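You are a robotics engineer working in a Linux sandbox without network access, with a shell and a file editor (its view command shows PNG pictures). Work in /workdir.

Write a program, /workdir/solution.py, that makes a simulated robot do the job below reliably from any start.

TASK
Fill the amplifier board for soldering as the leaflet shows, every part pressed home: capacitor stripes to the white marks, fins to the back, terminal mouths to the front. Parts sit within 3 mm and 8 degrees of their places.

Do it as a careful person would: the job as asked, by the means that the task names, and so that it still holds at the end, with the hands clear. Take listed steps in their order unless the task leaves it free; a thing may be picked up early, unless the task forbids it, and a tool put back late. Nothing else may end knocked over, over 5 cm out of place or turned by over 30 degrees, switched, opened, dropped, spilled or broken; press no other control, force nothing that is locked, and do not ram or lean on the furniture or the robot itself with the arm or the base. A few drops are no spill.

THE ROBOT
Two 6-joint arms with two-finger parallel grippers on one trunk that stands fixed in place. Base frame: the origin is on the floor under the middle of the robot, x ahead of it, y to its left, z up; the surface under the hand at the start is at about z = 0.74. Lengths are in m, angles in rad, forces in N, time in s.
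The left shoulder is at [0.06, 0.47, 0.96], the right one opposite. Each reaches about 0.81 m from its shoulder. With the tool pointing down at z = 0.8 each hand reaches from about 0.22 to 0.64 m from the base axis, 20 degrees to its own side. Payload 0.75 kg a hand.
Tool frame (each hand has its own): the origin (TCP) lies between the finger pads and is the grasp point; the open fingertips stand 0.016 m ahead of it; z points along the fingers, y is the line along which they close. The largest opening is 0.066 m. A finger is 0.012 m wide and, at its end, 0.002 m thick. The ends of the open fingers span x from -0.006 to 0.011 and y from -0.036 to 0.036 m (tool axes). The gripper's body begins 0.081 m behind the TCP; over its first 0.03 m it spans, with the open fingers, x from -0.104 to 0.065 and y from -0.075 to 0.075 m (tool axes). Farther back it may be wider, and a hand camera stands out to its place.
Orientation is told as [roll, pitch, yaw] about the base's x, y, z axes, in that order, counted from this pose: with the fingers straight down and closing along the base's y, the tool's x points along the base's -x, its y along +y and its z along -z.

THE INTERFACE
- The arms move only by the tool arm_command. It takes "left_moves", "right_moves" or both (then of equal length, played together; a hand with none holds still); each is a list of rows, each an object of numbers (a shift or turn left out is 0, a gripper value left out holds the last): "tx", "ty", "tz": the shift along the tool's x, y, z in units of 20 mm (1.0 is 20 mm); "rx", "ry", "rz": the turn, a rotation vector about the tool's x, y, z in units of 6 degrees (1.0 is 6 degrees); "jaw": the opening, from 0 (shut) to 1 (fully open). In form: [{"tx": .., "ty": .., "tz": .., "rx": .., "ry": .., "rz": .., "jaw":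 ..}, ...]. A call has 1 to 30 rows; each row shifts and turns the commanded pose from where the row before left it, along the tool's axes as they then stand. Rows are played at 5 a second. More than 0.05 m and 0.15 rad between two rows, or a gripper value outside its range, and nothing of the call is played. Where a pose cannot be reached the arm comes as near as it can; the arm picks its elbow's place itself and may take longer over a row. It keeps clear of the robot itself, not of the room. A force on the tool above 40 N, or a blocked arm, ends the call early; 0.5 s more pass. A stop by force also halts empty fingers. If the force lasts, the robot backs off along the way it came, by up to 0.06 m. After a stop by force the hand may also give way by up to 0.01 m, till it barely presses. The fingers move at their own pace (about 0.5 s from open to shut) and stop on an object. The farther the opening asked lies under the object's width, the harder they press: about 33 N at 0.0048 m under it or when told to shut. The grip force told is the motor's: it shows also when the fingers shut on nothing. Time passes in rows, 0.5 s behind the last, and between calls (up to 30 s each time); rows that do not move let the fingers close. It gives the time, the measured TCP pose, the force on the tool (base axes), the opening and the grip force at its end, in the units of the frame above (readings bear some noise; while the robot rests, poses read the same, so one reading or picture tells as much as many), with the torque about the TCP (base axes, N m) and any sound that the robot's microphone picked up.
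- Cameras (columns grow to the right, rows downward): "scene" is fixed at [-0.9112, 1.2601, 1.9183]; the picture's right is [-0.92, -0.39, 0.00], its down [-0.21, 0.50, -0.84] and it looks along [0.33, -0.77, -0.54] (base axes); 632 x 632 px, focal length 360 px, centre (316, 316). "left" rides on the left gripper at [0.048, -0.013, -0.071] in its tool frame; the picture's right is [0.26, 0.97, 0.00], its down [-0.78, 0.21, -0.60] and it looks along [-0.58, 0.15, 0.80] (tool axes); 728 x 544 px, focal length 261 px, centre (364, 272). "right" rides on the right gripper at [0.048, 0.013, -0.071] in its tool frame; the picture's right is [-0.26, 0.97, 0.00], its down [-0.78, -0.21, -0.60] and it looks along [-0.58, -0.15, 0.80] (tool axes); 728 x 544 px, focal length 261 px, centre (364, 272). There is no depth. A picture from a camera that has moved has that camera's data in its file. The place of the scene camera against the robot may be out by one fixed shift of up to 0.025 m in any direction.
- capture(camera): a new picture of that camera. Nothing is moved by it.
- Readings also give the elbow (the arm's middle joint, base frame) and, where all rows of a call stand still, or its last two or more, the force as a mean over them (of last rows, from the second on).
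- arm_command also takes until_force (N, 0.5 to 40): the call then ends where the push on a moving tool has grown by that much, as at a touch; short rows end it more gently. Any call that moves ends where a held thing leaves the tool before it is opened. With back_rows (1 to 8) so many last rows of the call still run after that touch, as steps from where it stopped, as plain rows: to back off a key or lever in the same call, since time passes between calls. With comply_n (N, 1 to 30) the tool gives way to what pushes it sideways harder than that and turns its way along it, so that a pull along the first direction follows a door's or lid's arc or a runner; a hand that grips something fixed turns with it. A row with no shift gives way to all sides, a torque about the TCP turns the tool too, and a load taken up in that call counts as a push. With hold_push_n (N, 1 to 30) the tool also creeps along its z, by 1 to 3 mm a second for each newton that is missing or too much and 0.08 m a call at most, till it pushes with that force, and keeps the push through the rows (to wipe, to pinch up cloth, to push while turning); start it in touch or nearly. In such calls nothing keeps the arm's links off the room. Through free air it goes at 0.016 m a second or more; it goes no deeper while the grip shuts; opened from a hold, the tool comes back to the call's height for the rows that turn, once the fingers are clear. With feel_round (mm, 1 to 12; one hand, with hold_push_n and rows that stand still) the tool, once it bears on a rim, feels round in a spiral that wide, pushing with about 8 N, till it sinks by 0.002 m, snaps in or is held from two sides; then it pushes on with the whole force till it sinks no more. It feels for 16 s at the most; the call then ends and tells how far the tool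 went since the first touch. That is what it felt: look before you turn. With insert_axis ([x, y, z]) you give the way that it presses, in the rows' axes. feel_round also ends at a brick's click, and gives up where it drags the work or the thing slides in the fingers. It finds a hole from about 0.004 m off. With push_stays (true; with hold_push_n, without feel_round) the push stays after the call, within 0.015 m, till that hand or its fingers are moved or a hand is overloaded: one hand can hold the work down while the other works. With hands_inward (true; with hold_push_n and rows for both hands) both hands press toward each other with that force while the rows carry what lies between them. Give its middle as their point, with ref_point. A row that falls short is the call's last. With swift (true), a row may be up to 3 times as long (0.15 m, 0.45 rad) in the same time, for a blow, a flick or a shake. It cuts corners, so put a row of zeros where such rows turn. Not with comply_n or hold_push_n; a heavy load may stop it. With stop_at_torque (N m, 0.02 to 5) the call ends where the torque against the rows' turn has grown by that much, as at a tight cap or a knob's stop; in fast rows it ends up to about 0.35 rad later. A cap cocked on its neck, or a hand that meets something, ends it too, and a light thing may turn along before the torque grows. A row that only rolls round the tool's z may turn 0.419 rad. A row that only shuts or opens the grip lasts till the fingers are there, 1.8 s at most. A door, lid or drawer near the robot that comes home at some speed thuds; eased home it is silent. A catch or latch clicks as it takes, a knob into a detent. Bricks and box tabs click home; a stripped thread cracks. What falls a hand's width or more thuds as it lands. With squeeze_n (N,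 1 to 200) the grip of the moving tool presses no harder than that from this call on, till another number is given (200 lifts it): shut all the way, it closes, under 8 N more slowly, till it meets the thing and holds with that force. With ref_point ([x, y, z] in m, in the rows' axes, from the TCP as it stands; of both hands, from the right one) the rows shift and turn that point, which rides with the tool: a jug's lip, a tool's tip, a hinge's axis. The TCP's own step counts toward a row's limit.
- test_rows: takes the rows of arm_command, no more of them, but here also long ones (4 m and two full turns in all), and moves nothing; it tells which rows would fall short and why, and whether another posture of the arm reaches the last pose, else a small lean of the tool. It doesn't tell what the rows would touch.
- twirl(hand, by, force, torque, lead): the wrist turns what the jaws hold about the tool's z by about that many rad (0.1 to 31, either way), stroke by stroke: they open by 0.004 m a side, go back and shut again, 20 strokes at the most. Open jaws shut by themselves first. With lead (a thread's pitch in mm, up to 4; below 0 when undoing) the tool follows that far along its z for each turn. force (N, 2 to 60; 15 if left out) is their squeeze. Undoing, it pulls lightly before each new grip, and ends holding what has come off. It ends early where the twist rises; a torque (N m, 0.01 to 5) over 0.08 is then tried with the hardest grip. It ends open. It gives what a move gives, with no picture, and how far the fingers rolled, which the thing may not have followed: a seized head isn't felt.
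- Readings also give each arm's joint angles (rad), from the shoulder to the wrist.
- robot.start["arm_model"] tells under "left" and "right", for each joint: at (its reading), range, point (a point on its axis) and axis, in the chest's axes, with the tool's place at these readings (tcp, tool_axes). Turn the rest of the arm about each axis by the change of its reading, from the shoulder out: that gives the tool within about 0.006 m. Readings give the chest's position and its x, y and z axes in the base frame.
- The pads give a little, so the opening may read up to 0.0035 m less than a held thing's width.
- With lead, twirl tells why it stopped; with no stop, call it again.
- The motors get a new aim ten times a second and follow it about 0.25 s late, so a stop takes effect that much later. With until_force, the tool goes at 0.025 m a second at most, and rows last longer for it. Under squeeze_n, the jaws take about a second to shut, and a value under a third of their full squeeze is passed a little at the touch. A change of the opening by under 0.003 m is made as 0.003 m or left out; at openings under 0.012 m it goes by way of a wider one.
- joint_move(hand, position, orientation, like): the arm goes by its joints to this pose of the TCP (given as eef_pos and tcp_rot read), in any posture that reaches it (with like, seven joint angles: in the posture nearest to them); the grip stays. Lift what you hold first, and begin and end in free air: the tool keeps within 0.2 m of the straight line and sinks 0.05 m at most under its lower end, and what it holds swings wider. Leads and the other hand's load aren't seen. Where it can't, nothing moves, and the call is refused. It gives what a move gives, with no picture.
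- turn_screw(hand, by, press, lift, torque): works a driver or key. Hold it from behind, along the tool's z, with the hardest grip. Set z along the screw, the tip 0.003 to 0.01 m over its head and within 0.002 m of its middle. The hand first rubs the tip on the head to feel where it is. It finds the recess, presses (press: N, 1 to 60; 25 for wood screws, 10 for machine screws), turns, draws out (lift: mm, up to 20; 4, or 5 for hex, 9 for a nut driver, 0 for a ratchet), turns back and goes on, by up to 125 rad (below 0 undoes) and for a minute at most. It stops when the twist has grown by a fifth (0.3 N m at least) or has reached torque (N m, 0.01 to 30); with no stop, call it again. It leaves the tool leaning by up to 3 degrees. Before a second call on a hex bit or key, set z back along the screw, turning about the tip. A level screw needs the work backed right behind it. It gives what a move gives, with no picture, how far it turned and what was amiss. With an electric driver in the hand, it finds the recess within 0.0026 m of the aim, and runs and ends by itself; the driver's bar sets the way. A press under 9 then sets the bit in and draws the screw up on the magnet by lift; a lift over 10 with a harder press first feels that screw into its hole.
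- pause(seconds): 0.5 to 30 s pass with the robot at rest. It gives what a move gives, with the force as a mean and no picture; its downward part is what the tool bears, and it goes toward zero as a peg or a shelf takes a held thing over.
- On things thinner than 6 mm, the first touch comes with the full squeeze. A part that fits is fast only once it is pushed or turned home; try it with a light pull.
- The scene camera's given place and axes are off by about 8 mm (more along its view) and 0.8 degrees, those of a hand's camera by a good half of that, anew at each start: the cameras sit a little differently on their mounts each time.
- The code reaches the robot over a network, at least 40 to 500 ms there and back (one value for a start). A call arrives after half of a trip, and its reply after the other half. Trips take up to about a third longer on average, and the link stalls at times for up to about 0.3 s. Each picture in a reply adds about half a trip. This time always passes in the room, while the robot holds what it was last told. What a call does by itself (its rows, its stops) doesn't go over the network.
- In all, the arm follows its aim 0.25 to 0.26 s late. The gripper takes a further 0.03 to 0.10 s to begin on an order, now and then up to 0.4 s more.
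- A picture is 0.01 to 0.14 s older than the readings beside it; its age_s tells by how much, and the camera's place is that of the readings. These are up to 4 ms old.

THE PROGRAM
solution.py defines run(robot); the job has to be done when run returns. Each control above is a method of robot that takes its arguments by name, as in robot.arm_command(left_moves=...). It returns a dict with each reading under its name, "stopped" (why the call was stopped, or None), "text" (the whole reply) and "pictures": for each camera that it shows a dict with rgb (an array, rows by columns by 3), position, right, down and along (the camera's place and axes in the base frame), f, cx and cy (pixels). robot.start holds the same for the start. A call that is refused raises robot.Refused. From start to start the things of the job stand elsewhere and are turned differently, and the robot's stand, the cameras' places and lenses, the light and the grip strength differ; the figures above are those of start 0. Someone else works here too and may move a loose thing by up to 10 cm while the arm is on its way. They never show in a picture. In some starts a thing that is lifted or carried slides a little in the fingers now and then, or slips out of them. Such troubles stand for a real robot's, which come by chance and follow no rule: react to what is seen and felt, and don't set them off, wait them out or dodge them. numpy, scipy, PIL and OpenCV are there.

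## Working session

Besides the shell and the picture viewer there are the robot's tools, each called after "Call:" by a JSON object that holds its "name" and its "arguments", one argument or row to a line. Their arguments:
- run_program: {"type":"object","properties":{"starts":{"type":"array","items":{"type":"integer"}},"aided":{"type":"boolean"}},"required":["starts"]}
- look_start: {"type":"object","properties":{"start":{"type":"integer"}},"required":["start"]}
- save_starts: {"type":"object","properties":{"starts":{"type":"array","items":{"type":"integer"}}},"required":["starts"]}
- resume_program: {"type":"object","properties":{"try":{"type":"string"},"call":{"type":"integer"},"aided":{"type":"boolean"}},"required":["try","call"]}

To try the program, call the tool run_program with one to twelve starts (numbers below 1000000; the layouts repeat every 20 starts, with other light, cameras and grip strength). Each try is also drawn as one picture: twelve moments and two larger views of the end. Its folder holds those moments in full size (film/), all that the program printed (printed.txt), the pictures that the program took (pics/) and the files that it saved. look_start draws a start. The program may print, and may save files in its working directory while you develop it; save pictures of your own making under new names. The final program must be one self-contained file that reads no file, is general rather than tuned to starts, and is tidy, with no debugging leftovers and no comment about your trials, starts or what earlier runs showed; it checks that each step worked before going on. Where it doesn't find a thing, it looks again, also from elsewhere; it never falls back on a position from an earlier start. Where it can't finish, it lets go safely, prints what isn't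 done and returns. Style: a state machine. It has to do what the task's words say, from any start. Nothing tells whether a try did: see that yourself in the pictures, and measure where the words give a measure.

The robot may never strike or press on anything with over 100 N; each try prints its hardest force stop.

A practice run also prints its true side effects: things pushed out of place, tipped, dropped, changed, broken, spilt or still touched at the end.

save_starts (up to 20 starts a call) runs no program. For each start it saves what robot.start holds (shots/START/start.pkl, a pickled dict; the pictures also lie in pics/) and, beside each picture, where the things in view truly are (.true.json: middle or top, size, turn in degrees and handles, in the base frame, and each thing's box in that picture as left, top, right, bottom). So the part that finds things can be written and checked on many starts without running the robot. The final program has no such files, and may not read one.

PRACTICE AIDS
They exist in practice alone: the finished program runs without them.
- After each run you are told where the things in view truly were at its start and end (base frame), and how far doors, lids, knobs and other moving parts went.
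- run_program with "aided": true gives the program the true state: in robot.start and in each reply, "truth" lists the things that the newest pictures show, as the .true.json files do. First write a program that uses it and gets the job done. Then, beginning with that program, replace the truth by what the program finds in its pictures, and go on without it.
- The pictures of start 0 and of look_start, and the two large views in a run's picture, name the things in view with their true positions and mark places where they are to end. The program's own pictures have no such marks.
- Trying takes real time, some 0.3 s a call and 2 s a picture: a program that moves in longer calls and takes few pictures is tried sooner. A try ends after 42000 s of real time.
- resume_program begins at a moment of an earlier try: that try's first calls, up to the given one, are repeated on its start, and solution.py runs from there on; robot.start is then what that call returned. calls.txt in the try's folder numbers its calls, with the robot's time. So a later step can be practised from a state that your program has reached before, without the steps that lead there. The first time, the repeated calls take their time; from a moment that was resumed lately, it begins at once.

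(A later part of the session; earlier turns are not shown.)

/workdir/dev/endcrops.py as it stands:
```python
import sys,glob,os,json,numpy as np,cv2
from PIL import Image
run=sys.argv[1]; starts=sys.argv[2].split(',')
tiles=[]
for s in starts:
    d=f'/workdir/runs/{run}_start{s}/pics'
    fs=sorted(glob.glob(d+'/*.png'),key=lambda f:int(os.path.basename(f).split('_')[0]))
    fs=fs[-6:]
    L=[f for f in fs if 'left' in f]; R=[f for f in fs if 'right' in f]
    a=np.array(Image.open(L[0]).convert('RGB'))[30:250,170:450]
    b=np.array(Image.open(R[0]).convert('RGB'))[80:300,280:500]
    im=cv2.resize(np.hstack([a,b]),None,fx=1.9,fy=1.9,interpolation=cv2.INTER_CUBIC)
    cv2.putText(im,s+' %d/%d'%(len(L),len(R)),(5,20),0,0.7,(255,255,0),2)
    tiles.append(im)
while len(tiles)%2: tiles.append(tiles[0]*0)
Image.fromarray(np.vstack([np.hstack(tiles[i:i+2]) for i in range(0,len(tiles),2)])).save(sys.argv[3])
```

Call:
{"name": "run_program", "arguments": {
  "starts": [600,601,602,603,604,605,606,607,608,609,610,613]
}}

```text
start 600: the program ran to its end; ended at 1266 s after 1001 calls; force stops 0; side effects: none; picture: runs/041_start600/film.png
truly, at the start (base frame, m): big capacitor middle [0.64, 0.21, 0.782], turned -90.0 degrees; big capacitor middle [0.64, 0.35, 0.782], turned 90.0 degrees; medium capacitor middle [0.565, 0.21, 0.777], turned -90.0 degrees; medium capacitor middle [0.64, -0.35, 0.777], turned -90.0 degrees; slim capacitor middle [0.49, 0.28, 0.773], turned 90.0 degrees; cement resistor middle [0.49, 0.21, 0.774], turned -90.0 degrees; cement resistor middle [0.565, 0.28, 0.774], turned -90.0 degrees; cement resistor middle [0.49, -0.28, 0.774], turned -90.0 degrees; cement resistor middle [0.565, -0.35, 0.774], turned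 -90.0 degrees; copper coil middle [0.565, 0.35, 0.772], turned -90.0 degrees; copper coil middle [0.565, -0.21, 0.772], turned -90.0 degrees; finned transistor middle [0.645, 0.28, 0.777], turned -90.0 degrees; finned transistor middle [0.645, -0.21, 0.777], turned -90.0 degrees; speaker relay middle [0.64, -0.28, 0.774], turned 90.0 degrees; bridge rectifier middle [0.49, 0.35, 0.772], turned -90.0 degrees; terminal block middle [0.49, -0.21, 0.771], turned -90.0 degrees
truly, at the end (base frame, m): big capacitor middle [0.615, 0.069, 0.81], turned -90.0 degrees; big capacitor middle [0.615, 0.116, 0.81], turned -90.0 degrees; medium capacitor middle [0.615, 0.025, 0.805], turned -90.0 degrees; medium capacitor middle [0.529, 0.021, 0.805], turned -90.0 degrees; slim capacitor middle [0.572, 0.065, 0.801], turned -90.0 degrees; slim capacitor middle [0.528, -0.012, 0.801], turned -90.0 degrees; cement resistor middle [0.571, 0.0, 0.802], turned -90.0 degrees; cement resistor middle [0.572, 0.031, 0.802], turned -90.0 degrees; cement resistor middle [0.571, -0.031, 0.802], turned -90.0 degrees; copper coil middle [0.528, -0.044, 0.8], turned -90.0 degrees; copper coil middle [0.571, -0.105, 0.8], turned -90.0 degrees; finned transistor middle [0.618, -0.017, 0.805], turned -90.0 degrees; finned transistor middle [0.617, -0.061, 0.805], turned -90.0 degrees; bridge rectifier middle [0.572, 0.113, 0.799], turned -90.0 degrees; terminal block middle [0.528, -0.079, 0.798], turned -90.0 degrees; terminal block middle [0.528, -0.114, 0.798], turned -90.0 degrees
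All parts are pressed home.

start 601: the program ran to its end; ended at 1443 s after 1047 calls; force stops 0; side effects: none; picture: runs/041_start601/film.png
truly, at the start (base frame, m): big capacitor middle [0.64, 0.21, 0.782], turned -90.0 degrees; big capacitor middle [0.64, 0.35, 0.782], turned 90.0 degrees; medium capacitor middle [0.565, 0.21, 0.777], turned -90.0 degrees; medium capacitor middle [0.64, -0.35, 0.777], turned -90.0 degrees; slim capacitor middle [0.49, 0.28, 0.773], turned 90.0 degrees; cement resistor middle [0.49, 0.21, 0.774], turned -90.0 degrees; cement resistor middle [0.565, 0.28, 0.774], turned -90.0 degrees; cement resistor middle [0.49, -0.28, 0.774], turned -90.0 degrees; cement resistor middle [0.565, -0.35, 0.774], turned -90.0 degrees; copper coil middle [0.565, 0.35, 0.772], turned -90.0 degrees; copper coil middle [0.565, -0.21, 0.772], turned -90.0 degrees; finned transistor middle [0.645, 0.28, 0.777], turned -90.0 degrees; finned transistor middle [0.645, -0.21, 0.777], turned -90.0 degrees; speaker relay middle [0.64, -0.28, 0.774], turned 90.0 degrees; bridge rectifier middle [0.49, 0.35, 0.772], turned -90.0 degrees; terminal block middle [0.49, -0.21, 0.771], turned -90.0 degrees
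truly, at the end (base frame, m): big capacitor middle [0.615, 0.067, 0.81], turned -90.0 degrees; big capacitor middle [0.615, 0.114, 0.81], turned -90.0 degrees; medium capacitor middle [0.529, 0.019, 0.804], turned -90.0 degrees; medium capacitor middle [0.615, 0.024, 0.805], turned -90.0 degrees; slim capacitor middle [0.572, 0.063, 0.801], turned -90.0 degrees; slim capacitor middle [0.529, -0.014, 0.801], turned -90.0 degrees; cement resistor middle [0.572, -0.002, 0.802], turned -90.0 degrees; cement resistor middle [0.572, 0.029, 0.802], turned -90.0 degrees; cement resistor middle [0.572, -0.033, 0.802], turned -90.0 degrees; cement resistor middle [0.572, -0.064, 0.802], turned -90.0 degrees; copper coil middle [0.529, -0.046, 0.799], turned -90.0 degrees; copper coil middle [0.572, -0.107, 0.799], turned -90.0 degrees; finned transistor middle [0.618, -0.019, 0.805], turned -90.0 degrees; finned transistor middle [0.618, -0.063, 0.805], turned -90.0 degrees; bridge rectifier middle [0.572, 0.111, 0.799], turned -90.0 degrees; terminal block middle [0.529, -0.081, 0.798], turned -90.0 degrees
All parts are pressed home.

start 602: the program ran to its end; ended at 1551 s after 925 calls; force stops 0; side effects: none; picture: runs/041_start602/film.png
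truly, at the start (base frame, m): big capacitor middle [0.64, 0.21, 0.782], turned -90.0 degrees; big capacitor middle [0.64, 0.35, 0.782], turned 90.0 degrees; medium capacitor middle [0.565, 0.21, 0.777], turned -90.0 degrees; medium capacitor middle [0.64, -0.35, 0.777], turned -90.0 degrees; slim capacitor middle [0.49, 0.28, 0.773], turned 90.0 degrees; cement resistor middle [0.49, 0.21, 0.774], turned -90.0 degrees; cement resistor middle [0.565, 0.28, 0.774], turned -90.0 degrees; copper coil middle [0.565, 0.35, 0.772], turned -90.0 degrees; copper coil middle [0.565, -0.21, 0.772], turned -90.0 degrees; finned transistor middle [0.645, 0.28, 0.777], turned -90.0 degrees; finned transistor middle [0.645, -0.21, 0.777], turned -90.0 degrees; speaker relay middle [0.64, -0.28, 0.774], turned 90.0 degrees; bridge rectifier middle [0.49, 0.35, 0.772], turned -90.0 degrees; cartridge fuse middle [0.459, 0.045, 0.764], turned -90.0 degrees; cartridge fuse middle [0.459, -0.045, 0.764], turned -90.0 degrees; work shorts middle [0.428, -0.82, 0.743], its own corners (two of the hem, then the upper outer ends) [[0.19, -0.503, 0.746], [0.191, -1.137, 0.746], [0.67, -1.018, 0.747], [0.669, -0.625, 0.751]], the middle of its top edge [0.67, -0.82, 0.742], 100% lying open
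truly, at the end (base frame, m): big capacitor middle [0.614, 0.068, 0.81], turned -90.0 degrees; big capacitor middle [0.614, 0.115, 0.81], turned -90.0 degrees; medium capacitor middle [0.528, 0.021, 0.805], turned -90.0 degrees; medium capacitor middle [0.614, 0.024, 0.805], turned -90.0 degrees; slim capacitor middle [0.571, 0.064, 0.801], turned -90.0 degrees; slim capacitor middle [0.527, -0.013, 0.801], turned -90.0 degrees; cement resistor middle [0.571, 0.03, 0.802], turned -90.0 degrees; cement resistor middle [0.571, -0.001, 0.802], turned -90.0 degrees; cement resistor middle [0.57, -0.032, 0.802], turned -90.0 degrees; cement resistor middle [0.57, -0.063, 0.802], turned -90.0 degrees; copper coil middle [0.527, -0.044, 0.8], turned -90.0 degrees; copper coil middle [0.57, -0.107, 0.8], turned -90.0 degrees; finned transistor middle [0.617, -0.062, 0.805], turned -90.0 degrees; finned transistor middle [0.617, -0.018, 0.805], turned -90.0 degrees; bridge rectifier middle [0.571, 0.112, 0.799], turned -90.0 degrees; terminal block middle [0.527, -0.08, 0.798], turned -90.0 degrees
All parts are pressed home.

start 603: the program ran to its end; ended at 1459 s after 1263 calls; force stops 0; side effects: none; picture: runs/041_start603/film.png
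truly, at the start (base frame, m): big capacitor middle [0.64, 0.21, 0.782], turned -90.0 degrees; big capacitor middle [0.64, 0.35, 0.782], turned 90.0 degrees; medium capacitor middle [0.565, 0.21, 0.777], turned -90.0 degrees; medium capacitor middle [0.64, -0.35, 0.777], turned -90.0 degrees; slim capacitor middle [0.49, 0.28, 0.773], turned 90.0 degrees; cement resistor middle [0.49, 0.21, 0.774], turned -90.0 degrees; cement resistor middle [0.565, 0.28, 0.774], turned -90.0 degrees; copper coil middle [0.565, 0.35, 0.772], turned -90.0 degrees; copper coil middle [0.565, -0.21, 0.772], turned -90.0 degrees; finned transistor middle [0.645, 0.28, 0.777], turned -90.0 degrees; finned transistor middle [0.645, -0.21, 0.777], turned -90.0 degrees; speaker relay middle [0.64, -0.28, 0.774], turned 90.0 degrees; bridge rectifier middle [0.49, 0.35, 0.772], turned -90.0 degrees; terminal block middle [0.49, -0.21, 0.771], turned -90.0 degrees; terminal block middle [0.565, -0.28, 0.771], turned 90.0 degrees; cartridge fuse middle [0.459, 0.045, 0.764], turned -90.0 degrees
truly, at the end (base frame, m): big capacitor middle [0.615, 0.067, 0.81], turned -90.0 degrees; big capacitor middle [0.616, 0.113, 0.81], turned -91.0 degrees; medium capacitor middle [0.529, 0.02, 0.805], turned -90.0 degrees; medium capacitor middle [0.615, 0.023, 0.805], turned -90.0 degrees; slim capacitor middle [0.572, 0.064, 0.801], turned -90.0 degrees; slim capacitor middle [0.529, -0.014, 0.801], turned -90.0 degrees; cement resistor middle [0.572, -0.002, 0.802], turned -90.0 degrees; cement resistor middle [0.572, 0.029, 0.801], turned -90.0 degrees; cement resistor middle [0.572, -0.033, 0.802], turned -90.0 degrees; cement resistor middle [0.571, -0.064, 0.802], turned -90.0 degrees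; copper coil middle [0.529, -0.045, 0.8], turned -90.0 degrees; copper coil middle [0.571, -0.107, 0.799], turned -90.0 degrees; finned transistor middle [0.618, -0.063, 0.805], turned -90.0 degrees; finned transistor middle [0.618, -0.019, 0.805], turned -90.0 degrees; speaker relay middle [0.614, -0.112, 0.801], turned -90.0 degrees; bridge rectifier middle [0.573, 0.112, 0.799], turned -90.0 degrees
carry: the terminal block isn't seen between the fingers
insert: the hand can't be brought down where it is wanted
insert: a pose is out of reach
All parts are pressed home.

start 604: the program ran to its end; ended at 1400 s after 949 calls; force stops 0; side effects: none; picture: runs/041_start604/film.png
truly, at the start (base frame, m): big capacitor middle [0.64, 0.21, 0.782], turned -90.0 degrees; big capacitor middle [0.64, 0.35, 0.782], turned 90.0 degrees; medium capacitor middle [0.565, 0.21, 0.777], turned -90.0 degrees; medium capacitor middle [0.64, -0.35, 0.777], turned -90.0 degrees; slim capacitor middle [0.49, 0.28, 0.773], turned 90.0 degrees; cement resistor middle [0.49, 0.21, 0.774], turned -90.0 degrees; cement resistor middle [0.565, 0.28, 0.774], turned -90.0 degrees; cement resistor middle [0.49, -0.28, 0.774], turned -90.0 degrees; cement resistor middle [0.565, -0.35, 0.774], turned -90.0 degrees; copper coil middle [0.565, 0.35, 0.772], turned -90.0 degrees; copper coil middle [0.565, -0.21, 0.772], turned -90.0 degrees; finned transistor middle [0.645, 0.28, 0.777], turned -90.0 degrees; finned transistor middle [0.645, -0.21, 0.777], turned -90.0 degrees; speaker relay middle [0.64, -0.28, 0.774], turned 90.0 degrees; bridge rectifier middle [0.49, 0.35, 0.772], turned -90.0 degrees; terminal block middle [0.49, -0.21, 0.771], turned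 -90.0 degrees
truly, at the end (base frame, m): big capacitor middle [0.615, 0.067, 0.81], turned -90.0 degrees; big capacitor middle [0.615, 0.113, 0.81], turned -90.0 degrees; medium capacitor middle [0.615, 0.023, 0.805], turned -90.0 degrees; medium capacitor middle [0.529, 0.018, 0.805], turned -90.0 degrees; slim capacitor middle [0.572, 0.063, 0.801], turned -90.0 degrees; slim capacitor middle [0.529, -0.015, 0.801], turned -90.0 degrees; cement resistor middle [0.572, -0.002, 0.802], turned -90.0 degrees; cement resistor middle [0.572, 0.029, 0.802], turned -90.0 degrees; cement resistor middle [0.572, -0.034, 0.802], turned -90.0 degrees; cement resistor middle [0.572, -0.065, 0.802], turned -90.0 degrees; copper coil middle [0.529, -0.046, 0.799], turned -90.0 degrees; copper coil middle [0.572, -0.107, 0.799], turned -90.0 degrees; finned transistor middle [0.618, -0.019, 0.805], turned -90.0 degrees; finned transistor middle [0.618, -0.064, 0.805], turned -90.0 degrees; speaker relay middle [0.615, -0.112, 0.801], turned -90.0 degrees; bridge rectifier middle [0.572, 0.111, 0.799], turned -90.0 degrees
All parts are pressed home.

start 605: the program ran to its end; ended at 1347 s after 1109 calls; force stops 0; side effects: none; picture: runs/041_start605/film.png
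truly, at the start (base frame, m): big capacitor middle [0.64, 0.21, 0.782], turned -90.0 degrees; big capacitor middle [0.64, 0.35, 0.782], turned 90.0 degrees; medium capacitor middle [0.565, 0.21, 0.777], turned -90.0 degrees; slim capacitor middle [0.49, 0.28, 0.773], turned 90.0 degrees; slim capacitor middle [0.49, -0.35, 0.773], turned -90.0 degrees; cement resistor middle [0.49, 0.21, 0.774], turned -90.0 degrees; cement resistor middle [0.565, 0.28, 0.774], turned -90.0 degrees; cement resistor middle [0.49, -0.28, 0.774], turned -90.0 degrees; copper coil middle [0.565, 0.35, 0.772], turned -90.0 degrees; finned transistor middle [0.645, 0.28, 0.777], turned -90.0 degrees; finned transistor middle [0.645, -0.21, 0.777], turned -90.0 degrees; speaker relay middle [0.64, -0.28, 0.774], turned 90.0 degrees; bridge rectifier middle [0.49, 0.35, 0.772], turned -90.0 degrees; cartridge fuse middle [0.459, 0.045, 0.764], turned -90.0 degrees; work shorts middle [0.428, -0.82, 0.743], its own corners (two of the hem, then the upper outer ends) [[0.19, -0.503, 0.746], [0.19, -1.137, 0.746], [0.67, -1.018, 0.747], [0.669, -0.625, 0.751]], the middle of its top edge [0.67, -0.82, 0.742], 100% lying open
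truly, at the end (base frame, m): big capacitor middle [0.615, 0.066, 0.81], turned -90.0 degrees; big capacitor middle [0.616, 0.113, 0.81], turned -90.0 degrees; medium capacitor middle [0.529, 0.018, 0.805], turned -90.0 degrees; medium capacitor middle [0.615, 0.022, 0.805], turned -90.0 degrees; slim capacitor middle [0.572, 0.063, 0.801], turned -90.0 degrees; slim capacitor middle [0.529, -0.014, 0.801], turned -90.0 degrees; cement resistor middle [0.572, -0.002, 0.802], turned -90.0 degrees; cement resistor middle [0.572, 0.029, 0.802], turned -90.0 degrees; cement resistor middle [0.572, -0.034, 0.802], turned -90.0 degrees; cement resistor middle [0.572, -0.065, 0.802], turned -90.0 degrees; copper coil middle [0.529, -0.046, 0.8], turned -90.0 degrees; copper coil middle [0.572, -0.108, 0.8], turned -90.0 degrees; finned transistor middle [0.618, -0.02, 0.804], turned -90.0 degrees; finned transistor middle [0.618, -0.064, 0.805], turned -90.0 degrees; speaker relay middle [0.615, -0.112, 0.801], turned -90.0 degrees; bridge rectifier middle [0.573, 0.111, 0.799], turned -90.0 degrees
grasp: the transistor is held so that the hand has no room at its seat
All parts are pressed home.

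start 606: the program ran to its end; ended at 1297 s after 1019 calls; force stops 0; side effects: none; picture: runs/041_start606/film.png
truly, at the start (base frame, m): big capacitor middle [0.64, 0.21, 0.782], turned -90.0 degrees; big capacitor middle [0.64, 0.35, 0.782], turned 90.0 degrees; medium capacitor middle [0.565, 0.21, 0.777], turned -90.0 degrees; medium capacitor middle [0.64, -0.35, 0.777], turned -90.0 degrees; slim capacitor middle [0.49, 0.28, 0.773], turned 90.0 degrees; cement resistor middle [0.49, 0.21, 0.774], turned -90.0 degrees; cement resistor middle [0.565, 0.28, 0.774], turned -90.0 degrees; copper coil middle [0.565, 0.35, 0.772], turned -90.0 degrees; copper coil middle [0.565, -0.21, 0.772], turned -90.0 degrees; finned transistor middle [0.645, 0.28, 0.777], turned -90.0 degrees; finned transistor middle [0.645, -0.21, 0.777], turned -90.0 degrees; speaker relay middle [0.64, -0.28, 0.774], turned 90.0 degrees; bridge rectifier middle [0.49, 0.35, 0.772], turned -90.0 degrees; terminal block middle [0.49, -0.21, 0.771], turned -90.0 degrees; terminal block middle [0.565, -0.28, 0.771], turned 90.0 degrees; cartridge fuse middle [0.459, 0.045, 0.764], turned -90.0 degrees
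truly, at the end (base frame, m): big capacitor middle [0.615, 0.067, 0.81], turned -90.0 degrees; big capacitor middle [0.615, 0.114, 0.81], turned -91.0 degrees; medium capacitor middle [0.615, 0.024, 0.805], turned -90.0 degrees; medium capacitor middle [0.529, 0.019, 0.805], turned -90.0 degrees; slim capacitor middle [0.572, 0.064, 0.801], turned -90.0 degrees; slim capacitor middle [0.528, -0.014, 0.801], turned -90.0 degrees; cement resistor middle [0.572, -0.001, 0.802], turned -90.0 degrees; cement resistor middle [0.572, 0.03, 0.802], turned -90.0 degrees; cement resistor middle [0.571, -0.033, 0.802], turned -90.0 degrees; cement resistor middle [0.571, -0.064, 0.802], turned -90.0 degrees; copper coil middle [0.528, -0.044, 0.8], turned -90.0 degrees; copper coil middle [0.571, -0.106, 0.799], turned -90.0 degrees; finned transistor middle [0.618, -0.019, 0.805], turned -90.0 degrees; finned transistor middle [0.617, -0.063, 0.804], turned -90.0 degrees; bridge rectifier middle [0.573, 0.112, 0.799], turned -90.0 degrees; terminal block middle [0.528, -0.08, 0.798], turned -90.0 degrees
grasp: the medium capacitor is held so that the hand has no room at its seat
grasp: the medium capacitor is held so that the hand has no room at its seat
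insert: the medium capacitor is held so that the hand has no room at its seat
All parts are pressed home.

start 607: the program ran to its end; ended at 1465 s after 1015 calls; force stops 0; side effects: none; picture: runs/041_start607/film.png
truly, at the start (base frame, m): big capacitor middle [0.64, 0.21, 0.782], turned -90.0 degrees; big capacitor middle [0.64, 0.35, 0.782], turned 90.0 degrees; medium capacitor middle [0.565, 0.21, 0.777], turned -90.0 degrees; medium capacitor middle [0.64, -0.35, 0.777], turned -90.0 degrees; slim capacitor middle [0.49, 0.28, 0.773], turned 90.0 degrees; slim capacitor middle [0.49, -0.35, 0.773], turned -90.0 degrees; cement resistor middle [0.49, 0.21, 0.774], turned -90.0 degrees; cement resistor middle [0.565, 0.28, 0.774], turned -90.0 degrees; cement resistor middle [0.49, -0.28, 0.774], turned -90.0 degrees; copper coil middle [0.565, 0.35, 0.772], turned -90.0 degrees; copper coil middle [0.565, -0.21, 0.772], turned -90.0 degrees; finned transistor middle [0.645, 0.28, 0.777], turned -90.0 degrees; finned transistor middle [0.645, -0.21, 0.777], turned -90.0 degrees; speaker relay middle [0.64, -0.28, 0.774], turned 90.0 degrees; bridge rectifier middle [0.49, 0.35, 0.772], turned -90.0 degrees; terminal block middle [0.49, -0.21, 0.771], turned -90.0 degrees
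truly, at the end (base frame, m): big capacitor middle [0.614, 0.067, 0.81], turned -90.0 degrees; big capacitor middle [0.615, 0.113, 0.81], turned -90.0 degrees; medium capacitor middle [0.614, 0.022, 0.805], turned -90.0 degrees; medium capacitor middle [0.528, 0.019, 0.805], turned -90.0 degrees; slim capacitor middle [0.571, 0.063, 0.801], turned -90.0 degrees; slim capacitor middle [0.528, -0.014, 0.801], turned -90.0 degrees; cement resistor middle [0.571, -0.002, 0.802], turned -90.0 degrees; cement resistor middle [0.571, 0.029, 0.802], turned -90.0 degrees; cement resistor middle [0.571, -0.033, 0.802], turned -90.0 degrees; cement resistor middle [0.571, -0.064, 0.802], turned -90.0 degrees; copper coil middle [0.528, -0.045, 0.799], turned -90.0 degrees; copper coil middle [0.57, -0.107, 0.799], turned -90.0 degrees; finned transistor middle [0.617, -0.019, 0.805], turned -90.0 degrees; finned transistor middle [0.617, -0.063, 0.804], turned -90.0 degrees; speaker relay middle [0.613, -0.112, 0.801], turned -90.0 degrees; bridge rectifier middle [0.571, 0.111, 0.799], turned -90.0 degrees
All parts are pressed home.

start 608: the program ran to its end; ended at 1464 s after 1053 calls; force stops 0; side effects: none; picture: runs/041_start608/film.png
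truly, at the start (base frame, m): big capacitor middle [0.64, 0.21, 0.782], turned -90.0 degrees; big capacitor middle [0.64, 0.35, 0.782], turned 90.0 degrees; medium capacitor middle [0.565, 0.21, 0.777], turned -90.0 degrees; medium capacitor middle [0.64, -0.35, 0.777], turned -90.0 degrees; slim capacitor middle [0.49, 0.28, 0.773], turned 90.0 degrees; cement resistor middle [0.565, 0.28, 0.774], turned -90.0 degrees; cement resistor middle [0.49, -0.28, 0.774], turned -90.0 degrees; cement resistor middle [0.565, -0.35, 0.774], turned -90.0 degrees; copper coil middle [0.565, -0.21, 0.772], turned -90.0 degrees; finned transistor middle [0.645, 0.28, 0.777], turned -90.0 degrees; finned transistor middle [0.645, -0.21, 0.777], turned -90.0 degrees; speaker relay middle [0.64, -0.28, 0.774], turned 90.0 degrees; bridge rectifier middle [0.49, 0.35, 0.772], turned -90.0 degrees; terminal block middle [0.49, -0.21, 0.771], turned -90.0 degrees; terminal block middle [0.565, -0.28, 0.771], turned 90.0 degrees; cartridge fuse middle [0.459, -0.045, 0.764], turned -90.0 degrees
truly, at the end (base frame, m): big capacitor middle [0.615, 0.066, 0.81], turned -91.0 degrees; big capacitor middle [0.616, 0.112, 0.81], turned -91.0 degrees; medium capacitor middle [0.528, 0.019, 0.805], turned -91.0 degrees; medium capacitor middle [0.614, 0.022, 0.806], turned -91.0 degrees; slim capacitor middle [0.572, 0.063, 0.801], turned -91.0 degrees; slim capacitor middle [0.528, -0.015, 0.801], turned -91.0 degrees; cement resistor middle [0.571, -0.002, 0.802], turned -91.0 degrees; cement resistor middle [0.571, 0.029, 0.802], turned -91.0 degrees; cement resistor middle [0.571, -0.034, 0.802], turned -91.0 degrees; copper coil middle [0.528, -0.046, 0.799], turned -91.0 degrees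; copper coil middle [0.57, -0.108, 0.799], turned -91.0 degrees; finned transistor middle [0.617, -0.02, 0.805], turned -91.0 degrees; finned transistor middle [0.617, -0.064, 0.804], turned -91.0 degrees; speaker relay middle [0.613, -0.112, 0.801], turned -91.0 degrees; bridge rectifier middle [0.572, 0.111, 0.799], turned -91.0 degrees; terminal block middle [0.527, -0.081, 0.798], turned -91.0 degrees
grasp: the terminal block is held so that the hand has no room at its seat
grasp: the medium capacitor is held so that the hand has no room at its seat
grasp: a finger stands on the transistor
All parts are pressed home.

start 609: the program ran to its end; ended at 1617 s after 1045 calls; force stops 0; side effects: none; picture: runs/041_start609/film.png
truly, at the start (base frame, m): big capacitor middle [0.64, 0.21, 0.782], turned -90.0 degrees; big capacitor middle [0.64, 0.35, 0.782], turned 90.0 degrees; medium capacitor middle [0.565, 0.21, 0.777], turned -90.0 degrees; medium capacitor middle [0.64, -0.35, 0.777], turned -90.0 degrees; slim capacitor middle [0.49, 0.28, 0.773], turned 90.0 degrees; cement resistor middle [0.49, 0.21, 0.774], turned -90.0 degrees; cement resistor middle [0.565, 0.28, 0.774], turned -90.0 degrees; copper coil middle [0.565, 0.35, 0.772], turned -90.0 degrees; copper coil middle [0.565, -0.21, 0.772], turned -90.0 degrees; finned transistor middle [0.645, 0.28, 0.777], turned -90.0 degrees; finned transistor middle [0.645, -0.21, 0.777], turned -90.0 degrees; speaker relay middle [0.64, -0.28, 0.774], turned 90.0 degrees; bridge rectifier middle [0.49, 0.35, 0.772], turned -90.0 degrees; terminal block middle [0.49, -0.21, 0.771], turned -90.0 degrees; terminal block middle [0.565, -0.28, 0.771], turned 90.0 degrees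; cartridge fuse middle [0.459, 0.045, 0.764], turned -90.0 degrees
truly, at the end (base frame, m): big capacitor middle [0.615, 0.069, 0.81], turned -91.0 degrees; big capacitor middle [0.616, 0.116, 0.81], turned -91.0 degrees; medium capacitor middle [0.615, 0.026, 0.805], turned -91.0 degrees; medium capacitor middle [0.529, 0.023, 0.805], turned -91.0 degrees; slim capacitor middle [0.572, 0.066, 0.801], turned -91.0 degrees; slim capacitor middle [0.528, -0.011, 0.801], turned -91.0 degrees; cement resistor middle [0.572, 0.031, 0.802], turned -91.0 degrees; cement resistor middle [0.571, 0.001, 0.802], turned -91.0 degrees; cement resistor middle [0.571, -0.062, 0.802], turned -91.0 degrees; cement resistor middle [0.571, -0.031, 0.802], turned -91.0 degrees; copper coil middle [0.528, -0.043, 0.799], turned -91.0 degrees; copper coil middle [0.57, -0.105, 0.799], turned -91.0 degrees; finned transistor middle [0.618, -0.018, 0.805], turned -91.0 degrees; finned transistor middle [0.617, -0.061, 0.805], turned -91.0 degrees; speaker relay middle [0.613, -0.11, 0.801], turned -91.0 degrees; bridge rectifier middle [0.573, 0.114, 0.799], turned -91.0 degrees
All parts are pressed home.

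start 610: the program ran to its end; ended at 1540 s after 1183 calls; force stops 0; side effects: none; picture: runs/041_start610/film.png
truly, at the start (base frame, m): big capacitor middle [0.64, 0.21, 0.782], turned -90.0 degrees; big capacitor middle [0.64, 0.35, 0.782], turned 90.0 degrees; medium capacitor middle [0.565, 0.21, 0.777], turned -90.0 degrees; medium capacitor middle [0.64, -0.35, 0.777], turned -90.0 degrees; slim capacitor middle [0.49, 0.28, 0.773], turned 90.0 degrees; cement resistor middle [0.49, 0.21, 0.774], turned -90.0 degrees; cement resistor middle [0.565, 0.28, 0.774], turned -90.0 degrees; copper coil middle [0.565, 0.35, 0.772], turned -90.0 degrees; copper coil middle [0.565, -0.21, 0.772], turned -90.0 degrees; finned transistor middle [0.645, 0.28, 0.777], turned -90.0 degrees; finned transistor middle [0.645, -0.21, 0.777], turned -90.0 degrees; speaker relay middle [0.64, -0.28, 0.774], turned 90.0 degrees; bridge rectifier middle [0.49, 0.35, 0.772], turned -90.0 degrees; terminal block middle [0.49, -0.21, 0.771], turned -90.0 degrees; terminal block middle [0.565, -0.28, 0.771], turned 90.0 degrees; cartridge fuse middle [0.459, 0.045, 0.764], turned -90.0 degrees
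truly, at the end (base frame, m): big capacitor middle [0.616, 0.066, 0.81], turned -91.0 degrees; big capacitor middle [0.617, 0.112, 0.81], turned -91.0 degrees; medium capacitor middle [0.529, 0.019, 0.805], turned -91.0 degrees; medium capacitor middle [0.615, 0.025, 0.805], turned -91.0 degrees; slim capacitor middle [0.573, 0.063, 0.801], turned -91.0 degrees; slim capacitor middle [0.529, -0.014, 0.801], turned -91.0 degrees; cement resistor middle [0.572, -0.002, 0.802], turned -91.0 degrees; cement resistor middle [0.572, 0.029, 0.802], turned -91.0 degrees; cement resistor middle [0.572, -0.033, 0.802], turned -91.0 degrees; cement resistor middle [0.571, -0.065, 0.802], turned -91.0 degrees; copper coil middle [0.528, -0.045, 0.8], turned -91.0 degrees; copper coil middle [0.571, -0.107, 0.8], turned -91.0 degrees; finned transistor middle [0.618, -0.02, 0.805], turned -91.0 degrees; finned transistor middle [0.618, -0.064, 0.805], turned -91.0 degrees; speaker relay middle [0.614, -0.111, 0.801], turned -91.0 degrees; bridge rectifier middle [0.573, 0.111, 0.799], turned -91.0 degrees
All parts are pressed home.

start 613: the program ran to its end; ended at 1488 s after 1001 calls; force stops 0; side effects: none; picture: runs/041_start613/film.png
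truly, at the start (base frame, m): big capacitor middle [0.64, 0.21, 0.782], turned -90.0 degrees; big capacitor middle [0.64, 0.35, 0.782], turned 90.0 degrees; medium capacitor middle [0.565, 0.21, 0.777], turned -90.0 degrees; medium capacitor middle [0.64, -0.35, 0.777], turned -90.0 degrees; slim capacitor middle [0.49, 0.28, 0.773], turned 90.0 degrees; slim capacitor middle [0.49, -0.35, 0.773], turned -90.0 degrees; cement resistor middle [0.49, 0.21, 0.774], turned -90.0 degrees; cement resistor middle [0.565, 0.28, 0.774], turned -90.0 degrees; cement resistor middle [0.49, -0.28, 0.774], turned -90.0 degrees; cement resistor middle [0.565, -0.35, 0.774], turned -90.0 degrees; copper coil middle [0.565, 0.35, 0.772], turned -90.0 degrees; copper coil middle [0.565, -0.21, 0.772], turned -90.0 degrees; finned transistor middle [0.645, 0.28, 0.777], turned -90.0 degrees; finned transistor middle [0.645, -0.21, 0.777], turned -90.0 degrees; speaker relay middle [0.64, -0.28, 0.774], turned 90.0 degrees; bridge rectifier middle [0.49, 0.35, 0.772], turned -90.0 degrees
truly, at the end (base frame, m): big capacitor middle [0.614, 0.067, 0.81], turned -91.0 degrees; big capacitor middle [0.615, 0.114, 0.81], turned -91.0 degrees; medium capacitor middle [0.614, 0.024, 0.805], turned -91.0 degrees; medium capacitor middle [0.528, 0.02, 0.805], turned -91.0 degrees; slim capacitor middle [0.571, 0.064, 0.8], turned -91.0 degrees; slim capacitor middle [0.527, -0.013, 0.801], turned -91.0 degrees; cement resistor middle [0.57, -0.001, 0.802], turned -91.0 degrees; cement resistor middle [0.571, 0.03, 0.802], turned -91.0 degrees; cement resistor middle [0.57, -0.032, 0.802], turned -91.0 degrees; cement resistor middle [0.57, -0.064, 0.802], turned -91.0 degrees; copper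 coil middle [0.527, -0.044, 0.799], turned -91.0 degrees; copper coil middle [0.569, -0.107, 0.8], turned -91.0 degrees; finned transistor middle [0.617, -0.019, 0.805], turned -91.0 degrees; finned transistor middle [0.616, -0.063, 0.805], turned -91.0 degrees; speaker relay middle [0.612, -0.111, 0.801], turned -91.0 degrees; bridge rectifier middle [0.572, 0.112, 0.799], turned -91.0 degrees
All parts are pressed home.
```

```bash
cd /workdir/dev; cmp ../solution.py old/solution_run041.py && echo same; ls ../runs | tail -15; ./py endcrops.py 041 600,601,602,603,604,605 /tmp/m1.png; ./py endcrops.py 041 606,607,608,609,610,613 /tmp/m2.png
```

```text
same
040_start453
040_start469
040_start473
041_start600
041_start601
041_start602
041_start603
041_start604
041_start605
041_start606
041_start607
041_start608
041_start609
041_start610
041_start613
```

View /tmp/m1.png

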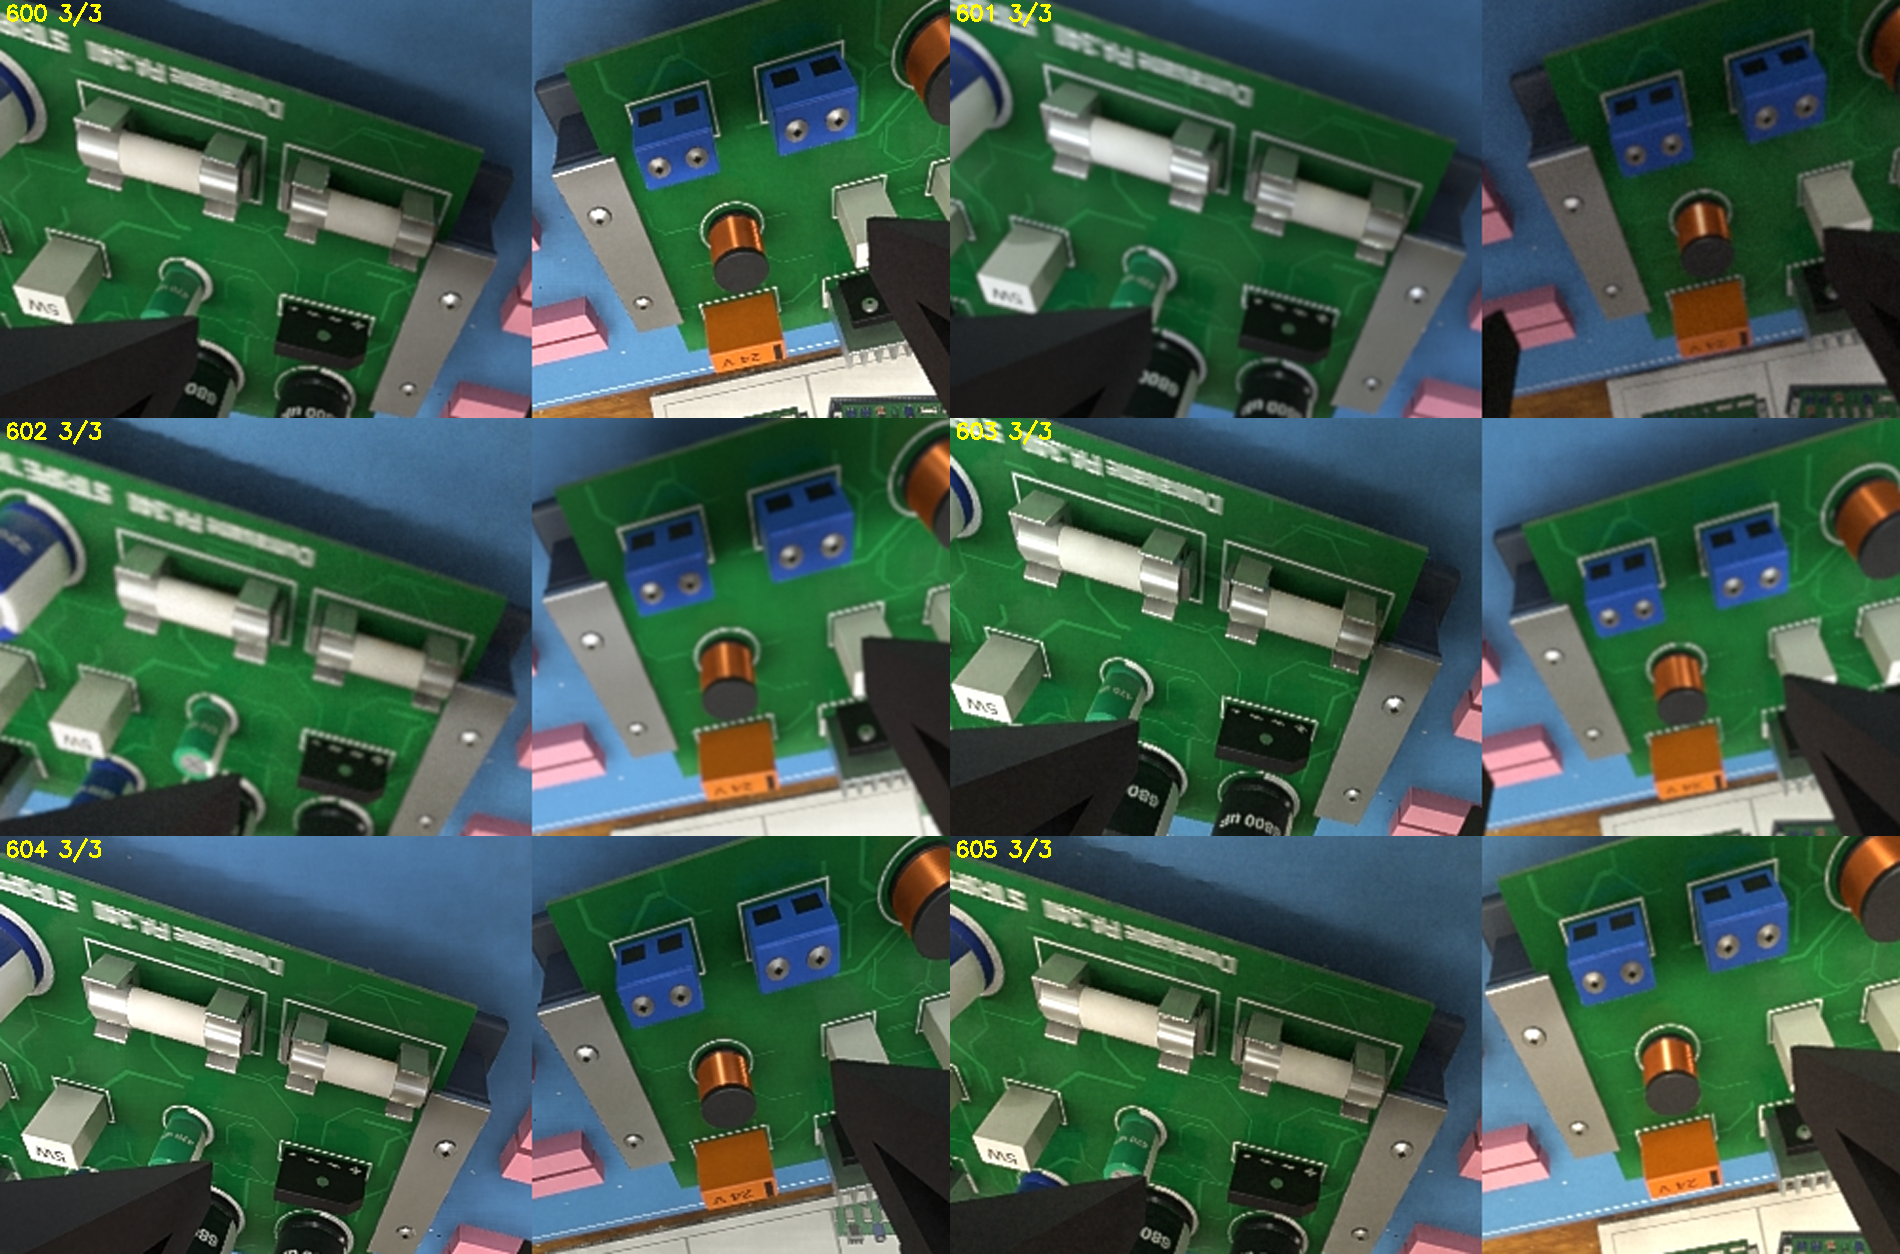

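View /tmp/m2.png

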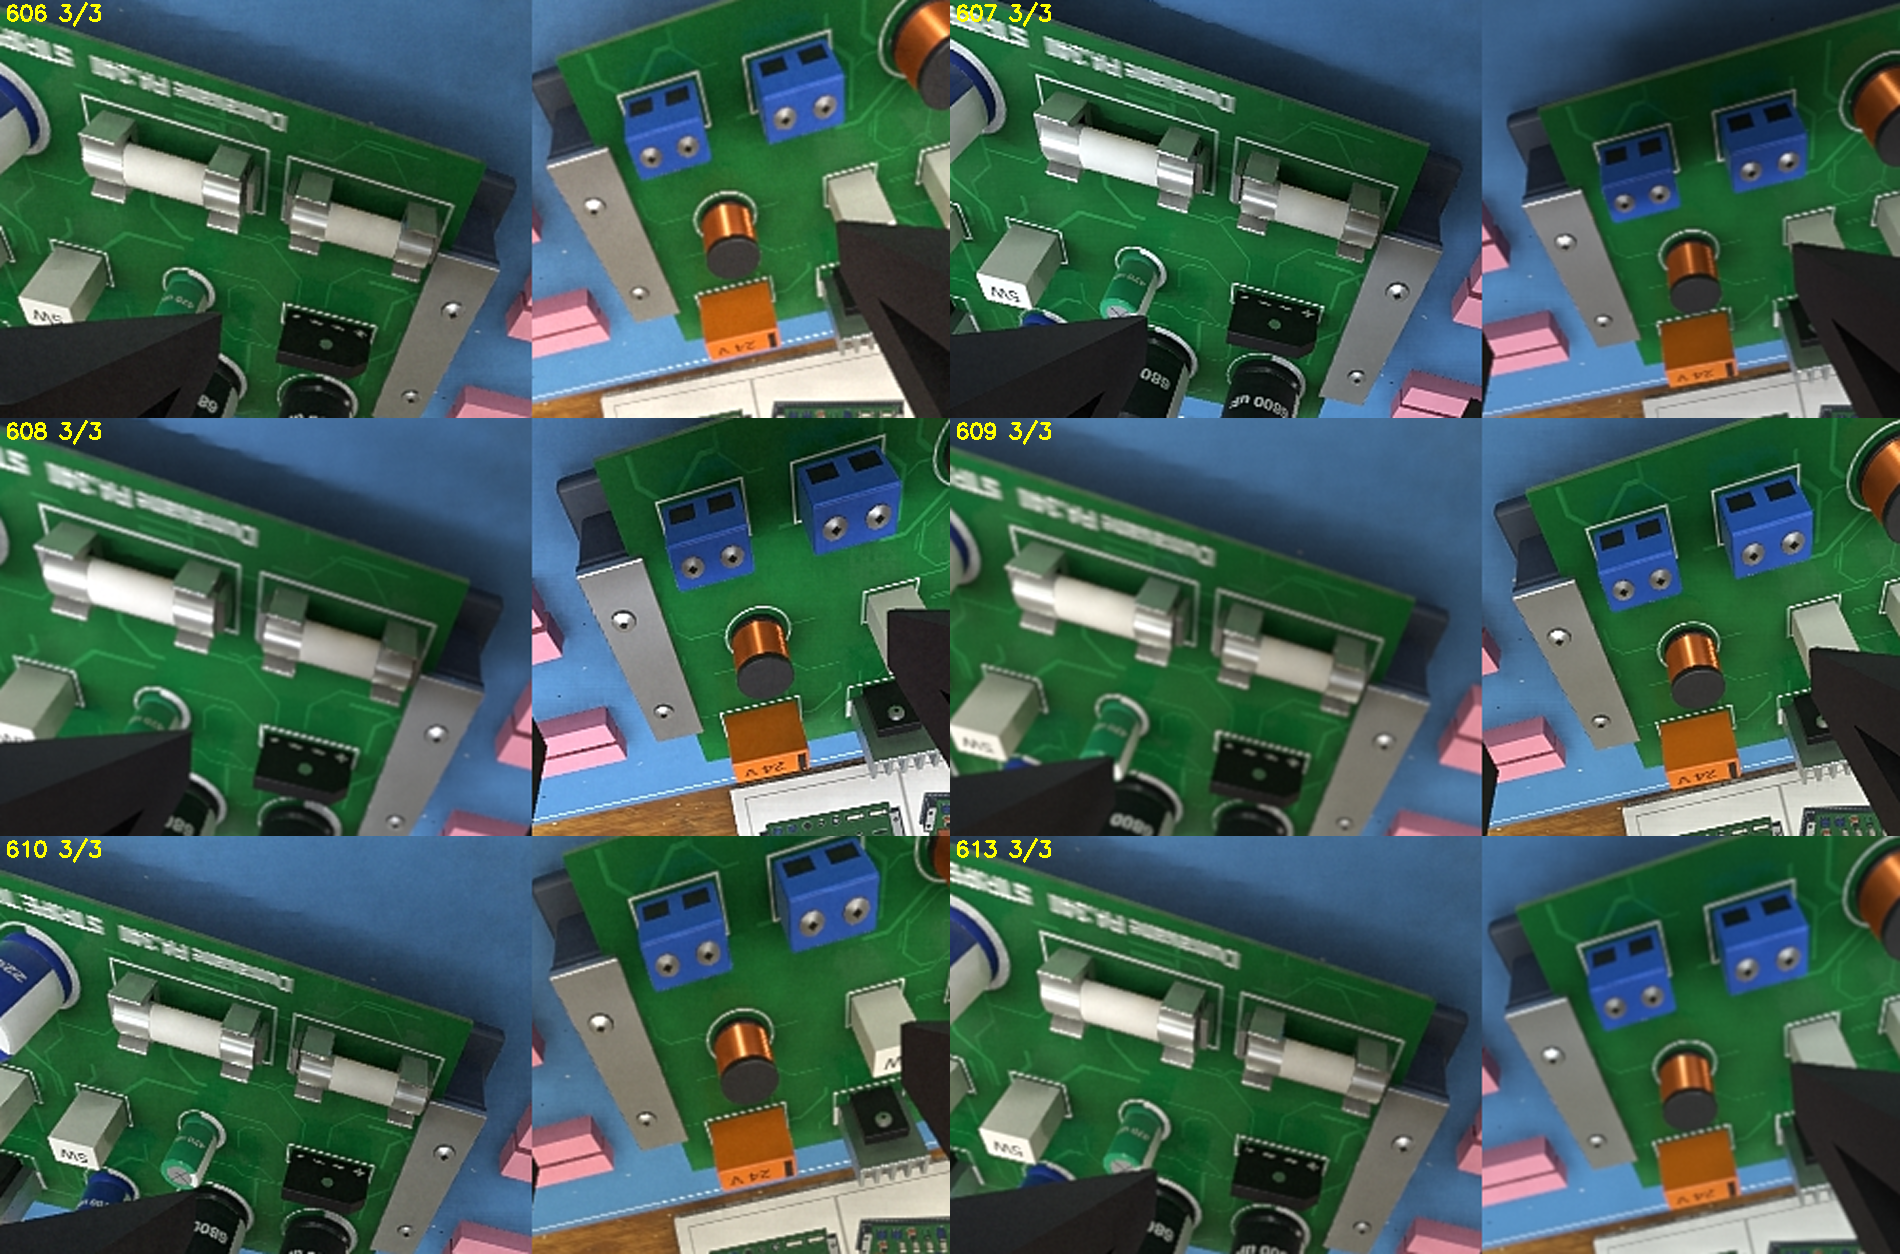

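```bash
cd /workdir/runs; for s in 600 601 602 603 604 605 606 607 608 609 610 613; do echo "== $s"; cat 041_start$s/printed.txt; tail -1 041_start$s/calls.txt | cut -c1-100; done; ls 041_start603; ls 041_start603/pics | wc -l; cat ../dev/strip.py
```

```text
== 600
All parts are pressed home.
1001 1266.1 s arm_command
== 601
All parts are pressed home.
1047 1442.9 s arm_command
== 602
All parts are pressed home.
925 1550.7 s arm_command
== 603
carry: the terminal block isn't seen between the fingers
insert: the hand can't be brought down where it is wanted
insert: a pose is out of reach
All parts are pressed home.
1263 1459.2 s arm_command
== 604
All parts are pressed home.
949 1399.8 s arm_command
== 605
grasp: the transistor is held so that the hand has no room at its seat
All parts are pressed home.
1109 1347.1 s arm_command
== 606
grasp: the medium capacitor is held so that the hand has no room at its seat
grasp: the medium capacitor is held so that the hand has no room at its seat
insert: the medium capacitor is held so that the hand has no room at its seat
All parts are pressed home.
1019 1297.2 s arm_command
== 607
All parts are pressed home.
1015 1465.1 s arm_command
== 608
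grasp: the terminal block is held so that the hand has no room at its seat
grasp: the medium capacitor is held so that the hand has no room at its seat
grasp: a finger stands on the transistor
All parts are pressed home.
1053 1463.6 s arm_command
== 609
All parts are pressed home.
1045 1616.3 s arm_command
== 610
All parts are pressed home.
1183 1540.2 s arm_command
== 613
All parts are pressed home.
1001 1487.9 s arm_command
calls.txt
film
film.png
pics
printed.txt
solution.py
388
import sys,glob,os,numpy as np,cv2
from PIL import Image
d=f'/workdir/runs/{sys.argv[1]}/pics'; a,b,st=map(int,sys.argv[2:5]); sc=float(sys.argv[5]); cols=int(sys.argv[6])
fs=sorted(glob.glob(d+'/*.png'),key=lambda f:int(os.path.basename(f).split('_')[0]))
fs=[f for f in fs if a<=int(os.path.basename(f).split('_')[0])<=b and 'scene' not in f][::st]
T=[]
for f in fs:
    im=cv2.resize(np.array(Image.open(f).convert('RGB')),None,fx=sc,fy=sc,interpolation=cv2.INTER_AREA)
    cv2.putText(im,os.path.basename(f)[:-4],(3,14),0,0.5,(255,255,0),1); T.append(im)
while len(T)%cols: T.append(T[0]*0)
Image.fromarray(np.vstack([np.hstack(T[i:i+cols]) for i in range(0,len(T),cols)])).save(sys.argv[7]); print(len(fs))
```

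```bash
cd /workdir/dev; ls ../runs/041_start603/pics | grep png | sed -n '1p;$p'; ls ../runs/041_start603/pics | grep png | sort -n | tail -3; ./py strip.py 041_start603 0 9999 3 0.33 8 /tmp/m1.png; grep -n "^ORDER\|^JOBS\|^PLAN\|^SEATS\|^PARTS" -A28 ../solution.py | head -80
```

```text
000_left.png
986_left.png
1318_right.png
1320_right.png
1322_right.png
65
```

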